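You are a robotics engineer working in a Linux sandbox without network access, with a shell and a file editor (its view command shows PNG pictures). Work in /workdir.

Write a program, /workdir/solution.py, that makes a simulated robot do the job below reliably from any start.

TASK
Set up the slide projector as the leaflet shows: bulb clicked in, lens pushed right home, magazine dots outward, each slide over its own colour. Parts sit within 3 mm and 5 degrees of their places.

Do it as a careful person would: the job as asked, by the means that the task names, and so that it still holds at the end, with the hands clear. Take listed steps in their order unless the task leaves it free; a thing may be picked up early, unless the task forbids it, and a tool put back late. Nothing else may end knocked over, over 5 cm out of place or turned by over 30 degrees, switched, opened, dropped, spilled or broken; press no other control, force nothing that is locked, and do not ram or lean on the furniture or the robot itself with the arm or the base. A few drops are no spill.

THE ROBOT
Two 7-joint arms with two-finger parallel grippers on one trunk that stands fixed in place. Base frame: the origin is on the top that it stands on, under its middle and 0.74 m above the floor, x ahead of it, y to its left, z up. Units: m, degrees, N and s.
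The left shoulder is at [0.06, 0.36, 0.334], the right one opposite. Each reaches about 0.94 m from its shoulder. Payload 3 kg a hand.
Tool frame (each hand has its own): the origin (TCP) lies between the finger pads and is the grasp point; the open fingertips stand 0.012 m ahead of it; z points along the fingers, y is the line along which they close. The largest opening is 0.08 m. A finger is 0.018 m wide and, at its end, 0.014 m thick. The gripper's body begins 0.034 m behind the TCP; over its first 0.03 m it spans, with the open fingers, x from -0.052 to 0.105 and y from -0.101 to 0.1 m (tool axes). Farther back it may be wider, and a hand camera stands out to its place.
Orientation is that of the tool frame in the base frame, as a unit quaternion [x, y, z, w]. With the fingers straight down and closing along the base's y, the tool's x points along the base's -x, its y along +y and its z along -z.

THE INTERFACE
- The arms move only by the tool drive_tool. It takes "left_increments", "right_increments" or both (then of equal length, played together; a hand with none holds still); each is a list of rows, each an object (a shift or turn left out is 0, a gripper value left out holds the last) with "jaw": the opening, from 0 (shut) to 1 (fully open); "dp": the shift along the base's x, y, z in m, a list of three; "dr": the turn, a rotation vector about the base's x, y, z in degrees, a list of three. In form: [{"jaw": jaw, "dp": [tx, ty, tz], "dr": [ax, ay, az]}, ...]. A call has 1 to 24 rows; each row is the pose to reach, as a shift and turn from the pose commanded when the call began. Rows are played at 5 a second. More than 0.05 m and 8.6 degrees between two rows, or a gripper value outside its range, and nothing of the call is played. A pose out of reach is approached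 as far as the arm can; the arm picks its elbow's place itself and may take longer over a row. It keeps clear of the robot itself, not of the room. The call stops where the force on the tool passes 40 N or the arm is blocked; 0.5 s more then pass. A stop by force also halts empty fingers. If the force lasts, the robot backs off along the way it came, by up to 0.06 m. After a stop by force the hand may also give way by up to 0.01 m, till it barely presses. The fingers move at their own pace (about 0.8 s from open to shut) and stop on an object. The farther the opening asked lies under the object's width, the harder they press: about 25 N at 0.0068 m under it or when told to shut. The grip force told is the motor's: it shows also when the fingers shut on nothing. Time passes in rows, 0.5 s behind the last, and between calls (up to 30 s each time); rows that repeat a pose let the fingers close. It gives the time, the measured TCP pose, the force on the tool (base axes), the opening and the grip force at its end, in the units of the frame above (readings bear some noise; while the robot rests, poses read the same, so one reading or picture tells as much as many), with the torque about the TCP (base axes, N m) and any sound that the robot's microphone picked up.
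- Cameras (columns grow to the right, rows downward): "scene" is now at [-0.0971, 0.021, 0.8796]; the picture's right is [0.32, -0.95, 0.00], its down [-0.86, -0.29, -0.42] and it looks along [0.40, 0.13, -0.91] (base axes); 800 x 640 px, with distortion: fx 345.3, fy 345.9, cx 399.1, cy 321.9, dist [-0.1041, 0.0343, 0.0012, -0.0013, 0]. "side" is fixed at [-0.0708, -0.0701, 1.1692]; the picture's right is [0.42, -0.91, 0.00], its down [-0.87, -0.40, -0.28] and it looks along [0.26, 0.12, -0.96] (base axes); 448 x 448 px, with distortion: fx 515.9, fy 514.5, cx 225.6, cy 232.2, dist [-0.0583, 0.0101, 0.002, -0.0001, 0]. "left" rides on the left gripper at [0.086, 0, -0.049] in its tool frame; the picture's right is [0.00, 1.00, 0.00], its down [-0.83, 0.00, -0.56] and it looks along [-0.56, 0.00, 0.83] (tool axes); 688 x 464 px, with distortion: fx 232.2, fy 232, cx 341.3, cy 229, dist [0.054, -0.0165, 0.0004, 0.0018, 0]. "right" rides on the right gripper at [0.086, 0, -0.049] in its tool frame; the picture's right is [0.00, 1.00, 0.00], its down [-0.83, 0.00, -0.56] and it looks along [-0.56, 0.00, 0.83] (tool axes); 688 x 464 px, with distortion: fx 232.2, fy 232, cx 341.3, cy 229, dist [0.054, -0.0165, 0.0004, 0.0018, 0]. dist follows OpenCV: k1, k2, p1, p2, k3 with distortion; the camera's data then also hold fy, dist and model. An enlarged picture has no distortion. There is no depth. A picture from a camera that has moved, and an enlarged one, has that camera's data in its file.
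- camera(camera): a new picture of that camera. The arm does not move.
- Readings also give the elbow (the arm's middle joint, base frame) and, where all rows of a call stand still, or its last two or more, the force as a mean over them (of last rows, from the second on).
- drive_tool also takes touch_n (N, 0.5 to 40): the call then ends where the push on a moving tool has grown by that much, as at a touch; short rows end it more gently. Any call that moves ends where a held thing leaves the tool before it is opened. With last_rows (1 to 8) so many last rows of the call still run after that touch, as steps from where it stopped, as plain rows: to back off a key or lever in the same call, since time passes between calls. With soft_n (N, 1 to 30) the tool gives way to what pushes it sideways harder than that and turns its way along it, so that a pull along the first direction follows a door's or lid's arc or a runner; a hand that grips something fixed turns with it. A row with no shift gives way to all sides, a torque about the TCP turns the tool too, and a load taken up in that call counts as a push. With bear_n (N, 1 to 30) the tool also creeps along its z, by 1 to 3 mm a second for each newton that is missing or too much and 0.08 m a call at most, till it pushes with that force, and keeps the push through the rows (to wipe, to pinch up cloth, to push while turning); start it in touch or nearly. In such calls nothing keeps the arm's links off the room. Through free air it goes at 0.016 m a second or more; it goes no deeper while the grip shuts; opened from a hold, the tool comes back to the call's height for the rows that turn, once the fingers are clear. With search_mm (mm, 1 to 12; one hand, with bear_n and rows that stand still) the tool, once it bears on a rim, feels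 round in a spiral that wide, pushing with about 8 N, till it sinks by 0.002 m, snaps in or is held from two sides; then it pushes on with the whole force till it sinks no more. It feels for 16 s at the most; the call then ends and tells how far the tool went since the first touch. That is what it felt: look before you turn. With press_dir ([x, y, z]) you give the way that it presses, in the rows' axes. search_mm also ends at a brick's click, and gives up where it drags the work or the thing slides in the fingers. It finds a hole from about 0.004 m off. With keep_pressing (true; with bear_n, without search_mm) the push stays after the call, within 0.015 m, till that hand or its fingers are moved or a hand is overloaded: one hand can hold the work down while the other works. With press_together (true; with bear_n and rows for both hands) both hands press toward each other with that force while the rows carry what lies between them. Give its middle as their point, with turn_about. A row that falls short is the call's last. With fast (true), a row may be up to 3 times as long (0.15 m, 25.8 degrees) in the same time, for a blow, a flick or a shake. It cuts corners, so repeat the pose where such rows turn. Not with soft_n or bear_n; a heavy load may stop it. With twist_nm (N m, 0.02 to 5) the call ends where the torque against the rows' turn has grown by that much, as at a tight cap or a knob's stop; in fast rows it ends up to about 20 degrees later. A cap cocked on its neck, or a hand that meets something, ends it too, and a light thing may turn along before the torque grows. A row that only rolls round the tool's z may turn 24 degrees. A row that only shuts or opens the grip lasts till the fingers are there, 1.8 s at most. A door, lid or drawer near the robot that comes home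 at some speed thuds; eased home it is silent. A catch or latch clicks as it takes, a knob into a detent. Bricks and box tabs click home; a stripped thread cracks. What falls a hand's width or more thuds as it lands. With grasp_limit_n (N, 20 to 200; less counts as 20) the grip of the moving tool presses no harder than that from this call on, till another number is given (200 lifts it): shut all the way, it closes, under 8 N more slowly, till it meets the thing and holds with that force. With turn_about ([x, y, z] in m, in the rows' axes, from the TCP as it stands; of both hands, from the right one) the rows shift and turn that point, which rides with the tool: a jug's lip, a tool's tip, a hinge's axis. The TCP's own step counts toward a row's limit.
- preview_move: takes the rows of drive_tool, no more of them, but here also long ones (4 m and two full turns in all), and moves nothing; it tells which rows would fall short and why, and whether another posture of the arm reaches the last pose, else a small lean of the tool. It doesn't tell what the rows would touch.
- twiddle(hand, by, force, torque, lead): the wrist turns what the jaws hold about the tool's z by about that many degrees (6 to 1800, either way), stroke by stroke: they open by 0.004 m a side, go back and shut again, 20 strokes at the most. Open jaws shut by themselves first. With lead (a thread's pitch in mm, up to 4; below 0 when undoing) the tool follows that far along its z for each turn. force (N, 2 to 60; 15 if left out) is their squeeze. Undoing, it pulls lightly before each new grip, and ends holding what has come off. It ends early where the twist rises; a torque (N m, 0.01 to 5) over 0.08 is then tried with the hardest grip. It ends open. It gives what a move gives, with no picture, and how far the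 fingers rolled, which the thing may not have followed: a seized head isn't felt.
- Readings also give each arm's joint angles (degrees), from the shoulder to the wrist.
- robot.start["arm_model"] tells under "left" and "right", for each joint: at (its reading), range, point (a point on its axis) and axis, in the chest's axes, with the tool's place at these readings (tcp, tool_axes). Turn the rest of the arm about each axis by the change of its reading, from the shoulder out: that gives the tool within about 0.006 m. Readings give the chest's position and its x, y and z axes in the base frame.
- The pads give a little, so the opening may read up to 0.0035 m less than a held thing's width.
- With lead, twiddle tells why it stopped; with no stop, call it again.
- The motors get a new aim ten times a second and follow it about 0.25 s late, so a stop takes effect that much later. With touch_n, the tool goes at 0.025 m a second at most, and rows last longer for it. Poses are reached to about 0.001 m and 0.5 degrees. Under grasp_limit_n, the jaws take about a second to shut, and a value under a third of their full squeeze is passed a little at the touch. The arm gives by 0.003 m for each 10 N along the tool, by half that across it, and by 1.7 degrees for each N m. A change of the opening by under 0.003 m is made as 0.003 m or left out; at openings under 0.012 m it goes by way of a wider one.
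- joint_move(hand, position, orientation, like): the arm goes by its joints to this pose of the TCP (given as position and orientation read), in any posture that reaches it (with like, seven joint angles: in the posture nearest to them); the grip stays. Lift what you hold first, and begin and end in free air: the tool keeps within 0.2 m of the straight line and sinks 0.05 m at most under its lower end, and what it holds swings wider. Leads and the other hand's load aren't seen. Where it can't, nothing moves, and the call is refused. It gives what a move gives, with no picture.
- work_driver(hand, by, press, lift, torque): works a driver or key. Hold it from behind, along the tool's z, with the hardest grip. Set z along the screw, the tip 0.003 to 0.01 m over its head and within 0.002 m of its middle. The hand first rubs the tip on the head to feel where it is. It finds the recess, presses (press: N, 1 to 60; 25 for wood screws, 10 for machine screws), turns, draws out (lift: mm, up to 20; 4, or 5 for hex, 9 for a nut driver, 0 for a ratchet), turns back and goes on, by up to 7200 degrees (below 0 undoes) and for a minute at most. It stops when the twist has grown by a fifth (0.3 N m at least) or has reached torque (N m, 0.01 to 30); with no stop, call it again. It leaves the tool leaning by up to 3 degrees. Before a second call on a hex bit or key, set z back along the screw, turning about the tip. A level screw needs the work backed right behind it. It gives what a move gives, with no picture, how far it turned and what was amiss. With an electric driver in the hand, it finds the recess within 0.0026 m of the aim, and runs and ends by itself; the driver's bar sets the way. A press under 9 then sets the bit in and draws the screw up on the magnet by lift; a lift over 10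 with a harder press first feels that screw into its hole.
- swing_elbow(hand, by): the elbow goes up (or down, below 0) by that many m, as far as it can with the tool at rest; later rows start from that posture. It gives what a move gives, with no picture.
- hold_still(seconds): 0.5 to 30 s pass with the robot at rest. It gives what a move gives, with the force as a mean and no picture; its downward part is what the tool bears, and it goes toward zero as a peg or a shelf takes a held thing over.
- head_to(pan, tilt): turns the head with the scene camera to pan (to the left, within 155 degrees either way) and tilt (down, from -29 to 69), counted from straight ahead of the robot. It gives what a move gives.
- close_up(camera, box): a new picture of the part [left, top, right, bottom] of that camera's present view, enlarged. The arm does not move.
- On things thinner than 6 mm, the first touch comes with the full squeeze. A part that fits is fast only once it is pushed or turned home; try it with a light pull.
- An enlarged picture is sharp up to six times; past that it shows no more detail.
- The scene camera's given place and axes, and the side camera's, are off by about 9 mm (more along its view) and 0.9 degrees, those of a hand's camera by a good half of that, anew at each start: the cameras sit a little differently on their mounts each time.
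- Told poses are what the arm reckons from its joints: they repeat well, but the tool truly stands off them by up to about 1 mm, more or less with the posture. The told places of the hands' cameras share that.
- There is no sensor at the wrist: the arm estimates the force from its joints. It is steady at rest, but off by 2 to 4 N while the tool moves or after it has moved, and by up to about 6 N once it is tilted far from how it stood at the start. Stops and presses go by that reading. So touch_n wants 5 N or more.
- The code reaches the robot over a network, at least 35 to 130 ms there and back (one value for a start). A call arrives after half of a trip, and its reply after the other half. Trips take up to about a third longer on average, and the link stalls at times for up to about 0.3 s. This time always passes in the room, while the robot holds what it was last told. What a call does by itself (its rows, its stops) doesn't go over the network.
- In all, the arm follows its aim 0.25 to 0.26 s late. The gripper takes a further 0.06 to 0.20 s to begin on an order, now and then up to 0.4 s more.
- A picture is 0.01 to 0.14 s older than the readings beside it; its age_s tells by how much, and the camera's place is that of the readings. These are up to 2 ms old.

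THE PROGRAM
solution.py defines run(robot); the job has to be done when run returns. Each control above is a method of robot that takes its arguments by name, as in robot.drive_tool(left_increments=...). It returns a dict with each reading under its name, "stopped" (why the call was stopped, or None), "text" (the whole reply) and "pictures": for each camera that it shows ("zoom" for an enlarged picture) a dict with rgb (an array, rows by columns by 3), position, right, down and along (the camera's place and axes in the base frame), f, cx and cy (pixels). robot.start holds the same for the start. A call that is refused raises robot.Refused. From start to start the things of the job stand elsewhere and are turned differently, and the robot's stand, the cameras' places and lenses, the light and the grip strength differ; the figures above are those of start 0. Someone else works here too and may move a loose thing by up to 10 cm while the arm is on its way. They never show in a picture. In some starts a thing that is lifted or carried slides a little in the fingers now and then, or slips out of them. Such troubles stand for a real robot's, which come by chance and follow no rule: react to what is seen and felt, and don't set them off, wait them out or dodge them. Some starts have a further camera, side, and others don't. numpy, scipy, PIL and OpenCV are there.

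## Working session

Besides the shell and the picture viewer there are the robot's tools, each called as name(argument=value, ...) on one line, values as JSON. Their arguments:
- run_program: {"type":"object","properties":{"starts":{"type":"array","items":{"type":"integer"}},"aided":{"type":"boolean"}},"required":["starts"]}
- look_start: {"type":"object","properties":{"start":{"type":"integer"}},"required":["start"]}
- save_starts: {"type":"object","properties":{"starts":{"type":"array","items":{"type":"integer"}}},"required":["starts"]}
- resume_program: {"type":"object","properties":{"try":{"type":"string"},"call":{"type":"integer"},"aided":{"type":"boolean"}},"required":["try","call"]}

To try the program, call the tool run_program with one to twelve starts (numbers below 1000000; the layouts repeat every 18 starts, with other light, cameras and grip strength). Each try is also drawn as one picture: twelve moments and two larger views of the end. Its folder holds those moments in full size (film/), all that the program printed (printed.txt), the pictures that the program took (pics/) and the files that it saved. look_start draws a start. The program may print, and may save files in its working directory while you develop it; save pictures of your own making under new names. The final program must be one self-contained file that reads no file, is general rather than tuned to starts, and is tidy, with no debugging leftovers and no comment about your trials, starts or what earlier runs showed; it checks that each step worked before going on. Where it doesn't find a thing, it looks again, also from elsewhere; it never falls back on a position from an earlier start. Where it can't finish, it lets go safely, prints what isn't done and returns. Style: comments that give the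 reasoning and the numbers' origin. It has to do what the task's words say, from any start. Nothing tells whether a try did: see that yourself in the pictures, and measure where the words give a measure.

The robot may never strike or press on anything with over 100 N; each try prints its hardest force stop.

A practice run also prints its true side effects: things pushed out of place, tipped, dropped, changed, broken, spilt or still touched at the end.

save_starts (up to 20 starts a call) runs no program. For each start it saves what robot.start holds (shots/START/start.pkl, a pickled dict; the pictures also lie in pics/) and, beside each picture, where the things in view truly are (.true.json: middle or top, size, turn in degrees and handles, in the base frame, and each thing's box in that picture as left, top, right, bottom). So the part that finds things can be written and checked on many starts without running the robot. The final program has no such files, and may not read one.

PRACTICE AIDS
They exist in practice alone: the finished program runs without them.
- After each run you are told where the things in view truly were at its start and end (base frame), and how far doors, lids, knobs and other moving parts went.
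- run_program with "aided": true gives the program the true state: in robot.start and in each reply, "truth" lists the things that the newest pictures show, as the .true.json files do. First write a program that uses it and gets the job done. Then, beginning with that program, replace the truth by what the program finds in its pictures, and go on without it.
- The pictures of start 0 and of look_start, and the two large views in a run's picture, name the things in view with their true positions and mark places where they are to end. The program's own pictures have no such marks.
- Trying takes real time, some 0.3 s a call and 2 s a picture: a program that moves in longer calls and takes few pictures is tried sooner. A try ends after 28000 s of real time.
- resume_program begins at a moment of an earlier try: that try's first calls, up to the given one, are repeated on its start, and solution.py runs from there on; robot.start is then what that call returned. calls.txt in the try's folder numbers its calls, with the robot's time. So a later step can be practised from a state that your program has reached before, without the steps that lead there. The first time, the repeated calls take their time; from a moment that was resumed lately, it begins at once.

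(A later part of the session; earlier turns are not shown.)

run_program(starts=[905,909,910,911,912,913,914,915,916,917])

```text
start 905: the program ran to its end; ended at 671 s after 473 calls; force stops 0; side effects: none; picture: runs/085_start905/film.png
truly, at the start (base frame, m): slide projector middle [0.253, -0.03, 0.059], turned 4.0 degrees; condenser lens middle [0.205, 0.253, 0.03], turned -115.0 degrees; heat filter middle [0.186, 0.213, 0.03], turned -115.0 degrees; lamp house cover middle [0.393, 0.203, 0.048], turned -77.0 degrees; projection lens middle [0.518, -0.281, 0.023], turned 64.0 degrees; slide magazine middle [0.409, -0.422, 0.014], turned -63.0 degrees; red slide middle [0.268, -0.293, 0.029], turned -93.0 degrees; white slide middle [0.272, -0.186, 0.029], turned -93.0 degrees; blue slide middle [0.266, -0.329, 0.029], turned -93.0 degrees; yellow slide middle [0.271, -0.222, 0.029], turned -93.0 degrees; green slide middle [0.269, -0.257, 0.029], turned -93.0 degrees; projector bulb middle [0.39, 0.379, 0.014], turned 172.0 degrees; leaflet middle [0.627, 0.027, 0.133], turned -95.0 degrees; lens cradle middle [0.425, -0.225, 0.008], turned -90.0 degrees; slide rack middle [0.269, -0.257, 0.009], turned -93.0 degrees
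truly, at the end (base frame, m): slide projector middle [0.253, -0.03, 0.059], turned 4.0 degrees; condenser lens middle [0.196, 0.008, 0.084], turned 4.0 degrees; heat filter middle [0.232, 0.011, 0.084], turned 4.0 degrees; lamp house cover middle [0.194, 0.008, 0.098], turned 4.0 degrees; projection lens middle [0.325, 0.018, 0.083], turned 4.0 degrees; slide magazine middle [0.257, -0.084, 0.064], turned 4.0 degrees; red slide middle [0.213, -0.088, 0.079], turned 4.0 degrees; white slide middle [0.234, -0.086, 0.079], turned 4.0 degrees; blue slide middle [0.257, -0.083, 0.079], turned 3.0 degrees; yellow slide middle [0.279, -0.082, 0.079], turned 3.0 degrees; green slide middle [0.301, -0.081, 0.079], turned 3.0 degrees; projector bulb middle [0.157, 0.005, 0.088], turned -26.0 degrees
The projector is set up.

start 909: the program ran to its end; ended at 767 s after 518 calls; force stops 0; side effects: none; picture: runs/085_start909/film.png
truly, at the start (base frame, m): slide projector middle [0.354, 0.034, 0.059], turned -167.0 degrees; condenser lens middle [0.222, 0.239, 0.03], turned -92.0 degrees; heat filter middle [0.221, 0.195, 0.03], turned -92.0 degrees; lamp house cover middle [0.38, 0.278, 0.048], turned 59.0 degrees; projection lens middle [0.447, -0.154, 0.03], turned -93.0 degrees; slide magazine middle [0.476, -0.282, 0.014], turned 84.0 degrees; red slide middle [0.218, -0.3, 0.029], turned -54.0 degrees; white slide middle [0.154, -0.213, 0.029], turned -54.0 degrees; blue slide middle [0.24, -0.329, 0.029], turned -54.0 degrees; yellow slide middle [0.176, -0.242, 0.029], turned -54.0 degrees; green slide middle [0.197, -0.271, 0.029], turned -54.0 degrees; projector bulb middle [0.139, 0.213, 0.014], turned -74.0 degrees; leaflet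 middle [0.632, 0.007, 0.133], turned -91.0 degrees; lens cradle middle [0.446, -0.158, 0.008], turned -93.0 degrees; slide rack middle [0.197, -0.271, 0.009], turned -54.0 degrees
truly, at the end (base frame, m): slide projector middle [0.355, 0.033, 0.059], turned -167.0 degrees; condenser lens middle [0.417, 0.005, 0.084], turned -166.0 degrees; heat filter middle [0.382, -0.003, 0.084], turned -167.0 degrees; lamp house cover middle [0.418, 0.005, 0.098], turned 14.0 degrees; projection lens middle [0.291, -0.025, 0.083], turned -167.0 degrees; slide magazine middle [0.342, 0.086, 0.064], turned -167.0 degrees; red slide middle [0.385, 0.098, 0.079], turned 13.0 degrees; white slide middle [0.363, 0.092, 0.079], turned -167.0 degrees; blue slide middle [0.342, 0.088, 0.079], turned -167.0 degrees; yellow slide middle [0.321, 0.081, 0.079], turned -167.0 degrees; green slide middle [0.299, 0.078, 0.079], turned -167.0 degrees; projector bulb middle [0.455, 0.014, 0.088], turned 47.0 degrees
Setback: the left arm would come too near the robot.
Setback: the yellow slide seems to have slipped.
The projector is set up.

start 910: the program ran to its end; ended at 711 s after 485 calls; force stops 0; side effects: none; picture: runs/085_start910/film.png
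truly, at the start (base frame, m): slide projector middle [0.293, 0.167, 0.059], turned -100.0 degrees; condenser lens middle [0.197, 0.397, 0.03], turned -98.0 degrees; heat filter middle [0.191, 0.353, 0.03], turned -98.0 degrees; lamp house cover middle [0.388, 0.451, 0.048], turned -168.0 degrees; projection lens middle [0.472, 0.02, 0.023], turned -10.0 degrees; slide magazine middle [0.546, -0.215, 0.014], turned 114.0 degrees; red slide middle [0.28, -0.171, 0.029], turned -104.0 degrees; white slide middle [0.307, -0.066, 0.029], turned -104.0 degrees; blue slide middle [0.272, -0.206, 0.029], turned -104.0 degrees; yellow slide middle [0.298, -0.101, 0.029], turned -104.0 degrees; green slide middle [0.289, -0.136, 0.029], turned -104.0 degrees; projector bulb middle [0.325, 0.581, 0.014], turned -95.0 degrees; leaflet middle [0.628, 0.206, 0.133], turned -90.0 degrees; lamp block middle [0.26, 0.495, 0.01], turned -90.0 degrees; glass rack middle [0.194, 0.375, 0.01], turned -98.0 degrees
truly, at the end (base frame, m): slide projector middle [0.293, 0.167, 0.059], turned -100.0 degrees; condenser lens middle [0.344, 0.213, 0.084], turned -100.0 degrees; heat filter middle [0.338, 0.178, 0.084], turned -100.0 degrees; lamp house cover middle [0.342, 0.214, 0.098], turned 80.0 degrees; projection lens middle [0.321, 0.086, 0.083], turned -100.0 degrees; slide magazine middle [0.239, 0.176, 0.064], turned -100.0 degrees; red slide middle [0.246, 0.219, 0.079], turned -100.0 degrees; white slide middle [0.243, 0.198, 0.079], turned -100.0 degrees; blue slide middle [0.239, 0.176, 0.079], turned -100.0 degrees; yellow slide middle [0.235, 0.154, 0.079], turned -100.0 degrees; green slide middle [0.231, 0.132, 0.079], turned -100.0 degrees; projector bulb middle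 [0.349, 0.251, 0.088], turned 57.0 degrees; lamp block middle [0.26, 0.495, 0.01], turned -90.0 degrees
Setback: the magazine isn't right home.
The projector is set up.

start 911: the program ran to its end; ended at 715 s after 511 calls; force stops 0; side effects: none; picture: runs/085_start911/film.png
truly, at the start (base frame, m): slide projector middle [0.317, 0.22, 0.059], turned -101.0 degrees; condenser lens middle [0.226, 0.459, 0.03], turned -74.0 degrees; heat filter middle [0.238, 0.416, 0.03], turned -74.0 degrees; lamp house cover middle [0.395, 0.544, 0.048], turned 174.0 degrees; projection lens middle [0.426, 0.017, 0.03], turned -84.0 degrees; slide magazine middle [0.585, -0.105, 0.014], turned 45.0 degrees; red slide middle [0.309, -0.129, 0.029], turned -78.0 degrees; white slide middle [0.287, -0.024, 0.029], turned -78.0 degrees; blue slide middle [0.317, -0.165, 0.029], turned -78.0 degrees; yellow slide middle [0.295, -0.059, 0.029], turned -78.0 degrees; green slide middle [0.302, -0.094, 0.029], turned -78.0 degrees; projector bulb middle [0.143, 0.566, 0.014], turned 111.0 degrees; leaflet middle [0.576, 0.247, 0.133], turned -89.0 degrees; lens cradle middle [0.426, 0.013, 0.008], turned -84.0 degrees; glass rack middle [0.232, 0.438, 0.01], turned -74.0 degrees; slide rack middle [0.302, -0.094, 0.009], turned -78.0 degrees
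truly, at the end (base frame, m): slide projector middle [0.317, 0.22, 0.059], turned -101.0 degrees; condenser lens middle [0.369, 0.265, 0.084], turned -101.0 degrees; heat filter middle [0.363, 0.23, 0.084], turned -101.0 degrees; lamp house cover middle [0.369, 0.267, 0.098], turned 79.0 degrees; projection lens middle [0.344, 0.139, 0.083], turned -101.0 degrees; slide magazine middle [0.264, 0.231, 0.064], turned -101.0 degrees; red slide middle [0.272, 0.275, 0.079], turned -101.0 degrees; white slide middle [0.269, 0.252, 0.079], turned -101.0 degrees; blue slide middle [0.263, 0.232, 0.079], turned -101.0 degrees; yellow slide middle [0.259, 0.21, 0.079], turned -101.0 degrees; green slide middle [0.255, 0.188, 0.079], turned -101.0 degrees; projector bulb middle [0.376, 0.303, 0.088], turned 92.0 degrees; lamp block middle [0.209, 0.559, 0.01], turned -104.0 degrees; glass rack middle [0.232, 0.438, 0.01], turned -74.0 degrees
The projector is set up.

start 912: the program ran to its end; ended at 718 s after 486 calls; force stops 0; side effects: none; picture: runs/085_start912/film.png
truly, at the start (base frame, m): slide projector middle [0.265, 0.019, 0.059], turned -179.0 degrees; condenser lens middle [0.274, 0.215, 0.03], turned -92.0 degrees; heat filter middle [0.273, 0.171, 0.03], turned -92.0 degrees; lamp house cover middle [0.372, 0.291, 0.048], turned 87.0 degrees; projection lens middle [0.439, -0.03, 0.023], turned 105.0 degrees; slide magazine middle [0.49, -0.379, 0.014], turned 20.0 degrees; red slide middle [0.226, -0.292, 0.029], turned -108.0 degrees; white slide middle [0.259, -0.189, 0.029], turned -108.0 degrees; blue slide middle [0.215, -0.327, 0.029], turned -108.0 degrees; yellow slide middle [0.248, -0.224, 0.029], turned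 -108.0 degrees; green slide middle [0.237, -0.258, 0.029], turned -108.0 degrees; projector bulb middle [0.167, 0.221, 0.014], turned 112.0 degrees; leaflet middle [0.645, -0.028, 0.133], turned -93.0 degrees; lens cradle middle [0.425, -0.225, 0.008], turned -90.0 degrees; slide rack middle [0.237, -0.258, 0.009], turned -108.0 degrees
truly, at the end (base frame, m): slide projector middle [0.265, 0.019, 0.059], turned -179.0 degrees; condenser lens middle [0.32, -0.022, 0.084], turned -179.0 degrees; heat filter middle [0.284, -0.022, 0.084], turned -179.0 degrees; lamp house cover middle [0.321, -0.022, 0.098], turned 1.0 degrees; projection lens middle [0.191, -0.025, 0.083], turned -179.0 degrees; slide magazine middle [0.264, 0.073, 0.064], turned -179.0 degrees; red slide middle [0.308, 0.073, 0.079], turned -179.0 degrees; white slide middle [0.286, 0.072, 0.079], turned -179.0 degrees; blue slide middle [0.264, 0.073, 0.079], turned -179.0 degrees; yellow slide middle [0.242, 0.072, 0.079], turned -179.0 degrees; green slide middle [0.22, 0.072, 0.079], turned -179.0 degrees; projector bulb middle [0.359, -0.021, 0.088], turned 68.0 degrees
The projector is set up.

start 913: the program ran to its end; ended at 616 s after 439 calls; force stops 0; side effects: none; picture: runs/085_start913/film.png
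truly, at the start (base frame, m): slide projector middle [0.258, -0.123, 0.059], turned 89.0 degrees; condenser lens middle [0.246, 0.115, 0.03], turned -109.0 degrees; heat filter middle [0.232, 0.074, 0.03], turned -109.0 degrees; lamp house cover middle [0.4, 0.178, 0.048], turned -105.0 degrees; projection lens middle [0.424, -0.145, 0.023], turned -112.0 degrees; slide magazine middle [0.487, -0.519, 0.014], turned -129.0 degrees; red slide middle [0.338, -0.412, 0.029], turned -67.0 degrees; white slide middle [0.296, -0.312, 0.029], turned -67.0 degrees; blue slide middle [0.352, -0.445, 0.029], turned -67.0 degrees; yellow slide middle [0.31, -0.346, 0.029], turned -67.0 degrees; green slide middle [0.324, -0.379, 0.029], turned -67.0 degrees; projector bulb middle [0.062, 0.238, 0.014], turned 115.0 degrees; leaflet middle [0.638, -0.074, 0.133], turned -85.0 degrees; slide rack middle [0.324, -0.379, 0.009], turned -67.0 degrees; lens cradle middle [0.425, -0.325, 0.008], turned -90.0 degrees; glass rack middle [0.239, 0.095, 0.01], turned -109.0 degrees
truly, at the end (base frame, m): slide projector middle [0.258, -0.123, 0.059], turned 89.0 degrees; condenser lens middle [0.215, -0.176, 0.084], turned 88.0 degrees; heat filter middle [0.216, -0.14, 0.084], turned 89.0 degrees; lamp house cover middle [0.214, -0.178, 0.098], turned -92.0 degrees; projection lens middle [0.217, -0.047, 0.083], turned 89.0 degrees; slide magazine middle [0.312, -0.124, 0.064], turned 88.0 degrees; red slide middle [0.311, -0.168, 0.079], turned -91.0 degrees; white slide middle [0.312, -0.146, 0.079], turned 88.0 degrees; blue slide middle [0.312, -0.124, 0.079], turned -91.0 degrees; yellow slide middle [0.313, -0.102, 0.079], turned 88.0 degrees; green slide middle [0.313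, -0.08, 0.079], turned 88.0 degrees; projector bulb middle [0.214, -0.215, 0.088], turned -33.0 degrees; slide rack middle [0.324, -0.378, 0.009], turned -67.0 degrees
The projector is set up.

start 914: the program ran to its end; ended at 785 s after 514 calls; force stops 0; side effects: none; picture: runs/085_start914/film.png
truly, at the start (base frame, m): slide projector middle [0.287, 0.065, 0.059], turned 178.0 degrees; condenser lens middle [0.228, 0.265, 0.03], turned -81.0 degrees; heat filter middle [0.235, 0.221, 0.03], turned -81.0 degrees; lamp house cover middle [0.401, 0.257, 0.048], turned 100.0 degrees; projection lens middle [0.415, -0.106, 0.023], turned 92.0 degrees; slide magazine middle [0.448, -0.285, 0.014], turned 93.0 degrees; red slide middle [0.168, -0.253, 0.029], turned -112.0 degrees; white slide middle [0.208, -0.152, 0.029], turned -112.0 degrees; blue slide middle [0.154, -0.286, 0.029], turned -112.0 degrees; yellow slide middle [0.194, -0.186, 0.029], turned -112.0 degrees; green slide middle [0.181, -0.219, 0.029], turned -112.0 degrees; projector bulb middle [0.079, 0.241, 0.014], turned 179.0 degrees; leaflet middle [0.582, 0.014, 0.133], turned -93.0 degrees; glass rack middle [0.231, 0.243, 0.01], turned -81.0 degrees; lens cradle middle [0.375, -0.175, 0.008], turned -90.0 degrees; lamp block middle [0.21, 0.395, 0.01], turned -90.0 degrees
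truly, at the end (base frame, m): slide projector middle [0.287, 0.065, 0.059], turned 178.0 degrees; condenser lens middle [0.34, 0.021, 0.084], turned 178.0 degrees; heat filter middle [0.304, 0.023, 0.084], turned 178.0 degrees; lamp house cover middle [0.34, 0.021, 0.098], turned -2.0 degrees; projection lens middle [0.211, 0.026, 0.083], turned 178.0 degrees; slide magazine middle [0.29, 0.119, 0.064], turned 178.0 degrees; red slide middle [0.334, 0.119, 0.079], turned 178.0 degrees; white slide middle [0.312, 0.118, 0.079], turned 178.0 degrees; blue slide middle [0.29, 0.119, 0.079], turned 177.0 degrees; yellow slide middle [0.268, 0.12, 0.079], turned 178.0 degrees; green slide middle [0.246, 0.121, 0.079], turned 178.0 degrees; projector bulb middle [0.379, 0.019, 0.088], turned 60.0 degrees
The projector is set up.

start 915: the program ran to its end; ended at 847 s after 589 calls; force stops 0; side effects: none; picture: runs/085_start915/film.png
truly, at the start (base frame, m): slide projector middle [0.304, 0.12, 0.059], turned 100.0 degrees; condenser lens middle [0.333, 0.358, 0.03], turned -101.0 degrees; heat filter middle [0.325, 0.315, 0.03], turned -101.0 degrees; lamp house cover middle [0.425, 0.495, 0.048], turned -123.0 degrees; projection lens middle [0.392, -0.072, 0.023], turned 179.0 degrees; slide magazine middle [0.536, -0.259, 0.014], turned 98.0 degrees; red slide middle [0.236, -0.162, 0.029], turned -125.0 degrees; white slide middle [0.298, -0.074, 0.029], turned -125.0 degrees; blue slide middle [0.215, -0.192, 0.029], turned -125.0 degrees; yellow slide middle [0.277, -0.103, 0.029], turned -125.0 degrees; green slide middle [0.256, -0.133, 0.029], turned -125.0 degrees; projector bulb middle [0.144, 0.446, 0.014], turned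 -72.0 degrees; leaflet middle [0.615, 0.089, 0.133], turned -96.0 degrees; lens cradle middle [0.425, -0.125, 0.008], turned -90.0 degrees; glass rack middle [0.329, 0.337, 0.01], turned -101.0 degrees; lamp block middle [0.26, 0.445, 0.01], turned -90.0 degrees
truly, at the end (base frame, m): slide projector middle [0.375, 0.11, 0.059], turned 104.0 degrees; condenser lens middle [0.347, 0.047, 0.084], turned 104.0 degrees; heat filter middle [0.339, 0.082, 0.084], turned 104.0 degrees; lamp house cover middle [0.347, 0.047, 0.098], turned 104.0 degrees; projection lens middle [0.317, 0.172, 0.083], turned 104.0 degrees; slide magazine middle [0.428, 0.123, 0.064], turned 104.0 degrees; red slide middle [0.439, 0.081, 0.079], turned 104.0 degrees; white slide middle [0.433, 0.102, 0.079], turned 104.0 degrees; blue slide middle [0.429, 0.123, 0.079], turned 104.0 degrees; yellow slide middle [0.424, 0.144, 0.079], turned 104.0 degrees; green slide middle [0.417, 0.166, 0.079], turned 104.0 degrees; projector bulb middle [0.357, 0.009, 0.088], turned -108.0 degrees; lamp block middle [0.26, 0.445, 0.01], turned -90.0 degrees
Setback: the bulb seems to have slipped.
Setback: something is in the way of the fingers at the lens.
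Setback: the green slide seems to have slipped.
The projector is set up.

start 916: the program ran to its end; ended at 957 s after 659 calls; force stops 0; side effects: none; picture: runs/085_start916/film.png
truly, at the start (base frame, m): slide projector middle [0.301, 0.177, 0.059], turned -88.0 degrees; condenser lens middle [0.232, 0.393, 0.03], turned -106.0 degrees; heat filter middle [0.22, 0.351, 0.03], turned -106.0 degrees; lamp house cover middle [0.36, 0.434, 0.048], turned 100.0 degrees; projection lens middle [0.403, -0.007, 0.022], turned 100.0 degrees; slide magazine middle [0.302, -0.242, 0.014], turned 69.0 degrees; red slide middle [0.255, -0.097, 0.029], turned -114.0 degrees; white slide middle [0.3, 0.001, 0.029], turned -114.0 degrees; blue slide middle [0.241, -0.13, 0.029], turned -114.0 degrees; yellow slide middle [0.285, -0.032, 0.029], turned -114.0 degrees; green slide middle [0.27, -0.064, 0.029], turned -114.0 degrees; projector bulb middle [0.059, 0.484, 0.014], turned 71.0 degrees; leaflet middle [0.565, 0.153, 0.133], turned -87.0 degrees; lamp block middle [0.21, 0.495, 0.01], turned -90.0 degrees; lens cradle middle [0.374, -0.077, 0.008], turned -90.0 degrees; glass rack middle [0.226, 0.372, 0.01], turned -106.0 degrees
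truly, at the end (base frame, m): slide projector middle [0.301, 0.177, 0.059], turned -88.0 degrees; condenser lens middle [0.341, 0.232, 0.084], turned -88.0 degrees; heat filter middle [0.343, 0.195, 0.084], turned -89.0 degrees; lamp house cover middle [0.341, 0.232, 0.098], turned 92.0 degrees; projection lens middle [0.345, 0.103, 0.083], turned -88.0 degrees; slide magazine middle [0.246, 0.175, 0.064], turned -88.0 degrees; red slide middle [0.245, 0.219, 0.079], turned -88.0 degrees; white slide middle [0.245, 0.198, 0.079], turned -88.0 degrees; blue slide middle [0.246, 0.175, 0.079], turned -88.0 degrees; yellow slide middle [0.248, 0.154, 0.079], turned -88.0 degrees; green slide middle [0.249, 0.131, 0.079], turned -88.0 degrees; lamp block middle [0.21, 0.495, 0.01], turned -90.0 degrees
Setback: the right arm would come too near the robot.
Setback: the magazine's dots don't face outward.
The projector is set up.

start 917: the program ran to its end; ended at 755 s after 529 calls; force stops 0; side effects: none; picture: runs/085_start917/film.png
truly, at the start (base frame, m): slide projector middle [0.3, 0.009, 0.059], turned 175.0 degrees; condenser lens middle [0.322, 0.255, 0.03], turned -107.0 degrees; heat filter middle [0.309, 0.213, 0.03], turned -107.0 degrees; lamp house cover middle [0.502, 0.288, 0.048], turned -150.0 degrees; projection lens middle [0.369, -0.177, 0.023], turned -94.0 degrees; slide magazine middle [0.462, -0.397, 0.014], turned 171.0 degrees; red slide middle [0.224, -0.318, 0.029], turned -124.0 degrees; white slide middle [0.285, -0.229, 0.029], turned -124.0 degrees; blue slide middle [0.204, -0.348, 0.029], turned -124.0 degrees; yellow slide middle [0.265, -0.259, 0.029], turned -124.0 degrees; green slide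 middle [0.244, -0.289, 0.029], turned -124.0 degrees; projector bulb middle [0.079, 0.202, 0.014], turned 110.0 degrees; lens cradle middle [0.425, -0.225, 0.008], turned -90.0 degrees; leaflet middle [0.598, -0.052, 0.133], turned -83.0 degrees; slide rack middle [0.244, -0.289, 0.009], turned -124.0 degrees
truly, at the end (base frame, m): slide projector middle [0.3, 0.009, 0.059], turned 175.0 degrees; condenser lens middle [0.35, -0.037, 0.084], turned 176.0 degrees; heat filter middle [0.314, -0.035, 0.084], turned 175.0 degrees; lamp house cover middle [0.352, -0.037, 0.098], turned 175.0 degrees; projection lens middle [0.222, -0.027, 0.083], turned 176.0 degrees; slide magazine middle [0.305, 0.063, 0.064], turned 175.0 degrees; red slide middle [0.349, 0.059, 0.079], turned 175.0 degrees; white slide middle [0.327, 0.061, 0.079], turned 175.0 degrees; blue slide middle [0.305, 0.064, 0.079], turned -5.0 degrees; yellow slide middle [0.283, 0.065, 0.079], turned 175.0 degrees; green slide middle [0.261, 0.066, 0.079], turned 174.0 degrees; projector bulb middle [0.389, -0.041, 0.088], turned -21.0 degrees
Setback: something is in the way of the fingers at the lens.
Setback: something is in the way of the fingers at the lens.
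The projector is set up.
```

```bash
cd /workdir && cmp solution.py cand_v10.py && wc solution.py && cat chk.py && ls runs | tail -15
```

```text
  2808  20675 157123 solution.py
"""Compares true end places (pasted from run_program) with the seats in the projector's frame."""
import sys, numpy as np
NOM = dict(con=(-54,42,84), fil=(-18,42,84), cov=(-55,42,98), lens=(74,42,83), mag=(0,-54,64),
           red=(-44,-54,79), white=(-22,-54,79), blue=(0,-54,79), yellow=(22,-54,79), green=(44,-54,79), bulb=(-93,42,88))
for line in open(sys.argv[1]):
    s, rest = line.split(':')
    v = [list(map(float, p.split())) for p in rest.split(';')]
    P = v[0]
    pts = np.array([p[:2] for p in v[1:]]) - P[:2]
    nom = np.array(list(NOM.values()))[:len(pts)]
    # the told angle is rounded to a degree: take the best one within half a degree
    best = None
    for a in np.radians(P[3] + np.linspace(-.5, .5, 11)):
        R = np.array([[np.cos(a), -np.sin(a)], [np.sin(a), np.cos(a)]])
        e = np.linalg.norm(np.c_[pts @ R - nom[:, :2], np.array([p[2] for p in v[1:]]) - nom[:, 2]], axis=1)
        if best is None or (e**2).sum() < (best**2).sum(): best = e
    ang = [abs((p[3] - P[3] + (180 if n in ('mag','lens') else 90)) % (360 if n in ('mag','lens') else 180) - (180 if n in ('mag','lens') else 90)) for n, p in zip(NOM, v[1:]) if n != 'bulb']
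    print(s, 'worst %.1f mm (%s), %d deg' % (best.max(), list(NOM)[best.argmax()], max(ang)), 'bulb' if len(pts) == 11 else 'bulb not listed')
084_start904
084_start905
084_start906
084_start907
084_start908
085_start905
085_start909
085_start910
085_start911
085_start912
085_start913
085_start914
085_start915
085_start916
085_start917
```

```bash
cd /workdir && cat > ends085.txt <<'E'
909: 355 33 59 -167; 417 5 84 -166; 382 -3 84 -167; 418 5 98 14; 291 -25 83 -167; 342 86 64 -167; 385 98 79 13; 363 92 79 -167; 342 88 79 -167; 321 81 79 -167; 299 78 79 -167; 455 14 88 47
910: 293 167 59 -100; 344 213 84 -100; 338 178 84 -100; 342 214 98 80; 321 86 83 -100; 239 176 64 -100; 246 219 79 -100; 243 198 79 -100; 239 176 79 -100; 235 154 79 -100; 231 132 79 -100; 349 251 88 57
911: 317 220 59 -101; 369 265 84 -101; 363 230 84 -101; 369 267 98 79; 344 139 83 -101; 264 231 64 -101; 272 275 79 -101; 269 252 79 -101; 263 232 79 -101; 259 210 79 -101; 255 188 79 -101; 376 303 88 92
912: 265 19 59 -179; 320 -22 84 -179; 284 -22 84 -179; 321 -22 98 1; 191 -25 83 -179; 264 73 64 -179; 308 73 79 -179; 286 72 79 -179; 264 73 79 -179; 242 72 79 -179; 220 72 79 -179; 359 -21 88 68
913: 258 -123 59 89; 215 -176 84 88; 216 -140 84 89; 214 -178 98 -92; 217 -47 83 89; 312 -124 64 88; 311 -168 79 -91; 312 -146 79 88; 312 -124 79 -91; 313 -102 79 88; 313 -80 79 88; 214 -215 88 -33
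914: 287 65 59 178; 340 21 84 178; 304 23 84 178; 340 21 98 -2; 211 26 83 178; 290 119 64 178; 334 119 79 178; 312 118 79 178; 290 119 79 177; 268 120 79 178; 246 121 79 178; 379 19 88 60
915: 375 110 59 104; 347 47 84 104; 339 82 84 104; 347 47 98 104; 317 172 83 104; 428 123 64 104; 439 81 79 104; 433 102 79 104; 429 123 79 104; 424 144 79 104; 417 166 79 104; 357 9 88 -108
916: 301 177 59 -88; 341 232 84 -88; 343 195 84 -89; 341 232 98 92; 345 103 83 -88; 246 175 64 -88; 245 219 79 -88; 245 198 79 -88; 246 175 79 -88; 248 154 79 -88; 249 131 79 -88
917: 300 9 59 175; 350 -37 84 176; 314 -35 84 175; 352 -37 98 175; 222 -27 83 176; 305 63 64 175; 349 59 79 175; 327 61 79 175; 305 64 79 -5; 283 65 79 175; 261 66 79 174; 389 -41 88 -21
E
python3 chk.py ends085.txt; ls runs/085_start916 runs/085_start916/film; cat runs/085_start916/printed.txt
```

```text
909 worst 2.8 mm (green), 1 deg bulb
910 worst 1.6 mm (cov), 0 deg bulb
911 worst 1.7 mm (blue), 0 deg bulb
912 worst 1.4 mm (white), 0 deg bulb
913 worst 1.3 mm (lens), 1 deg bulb
914 worst 2.0 mm (red), 1 deg bulb
915 worst 1.9 mm (yellow), 0 deg bulb
916 worst 1.5 mm (white), 1 deg bulb not listed
917 worst 1.2 mm (blue), 1 deg bulb
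runs/085_start916:
calls.txt
film
film.png
pics
printed.txt
solution.py

runs/085_start916/film:
00_0s.png
01_51s.png
02_92s.png
03_117s.png
04_168s.png
05_234s.png
06_324s.png
07_447s.png
08_615s.png
09_726s.png
10_850s.png
11_957s.png
Setback: the right arm would come too near the robot.
Setback: the magazine's dots don't face outward.
The projector is set up.
```

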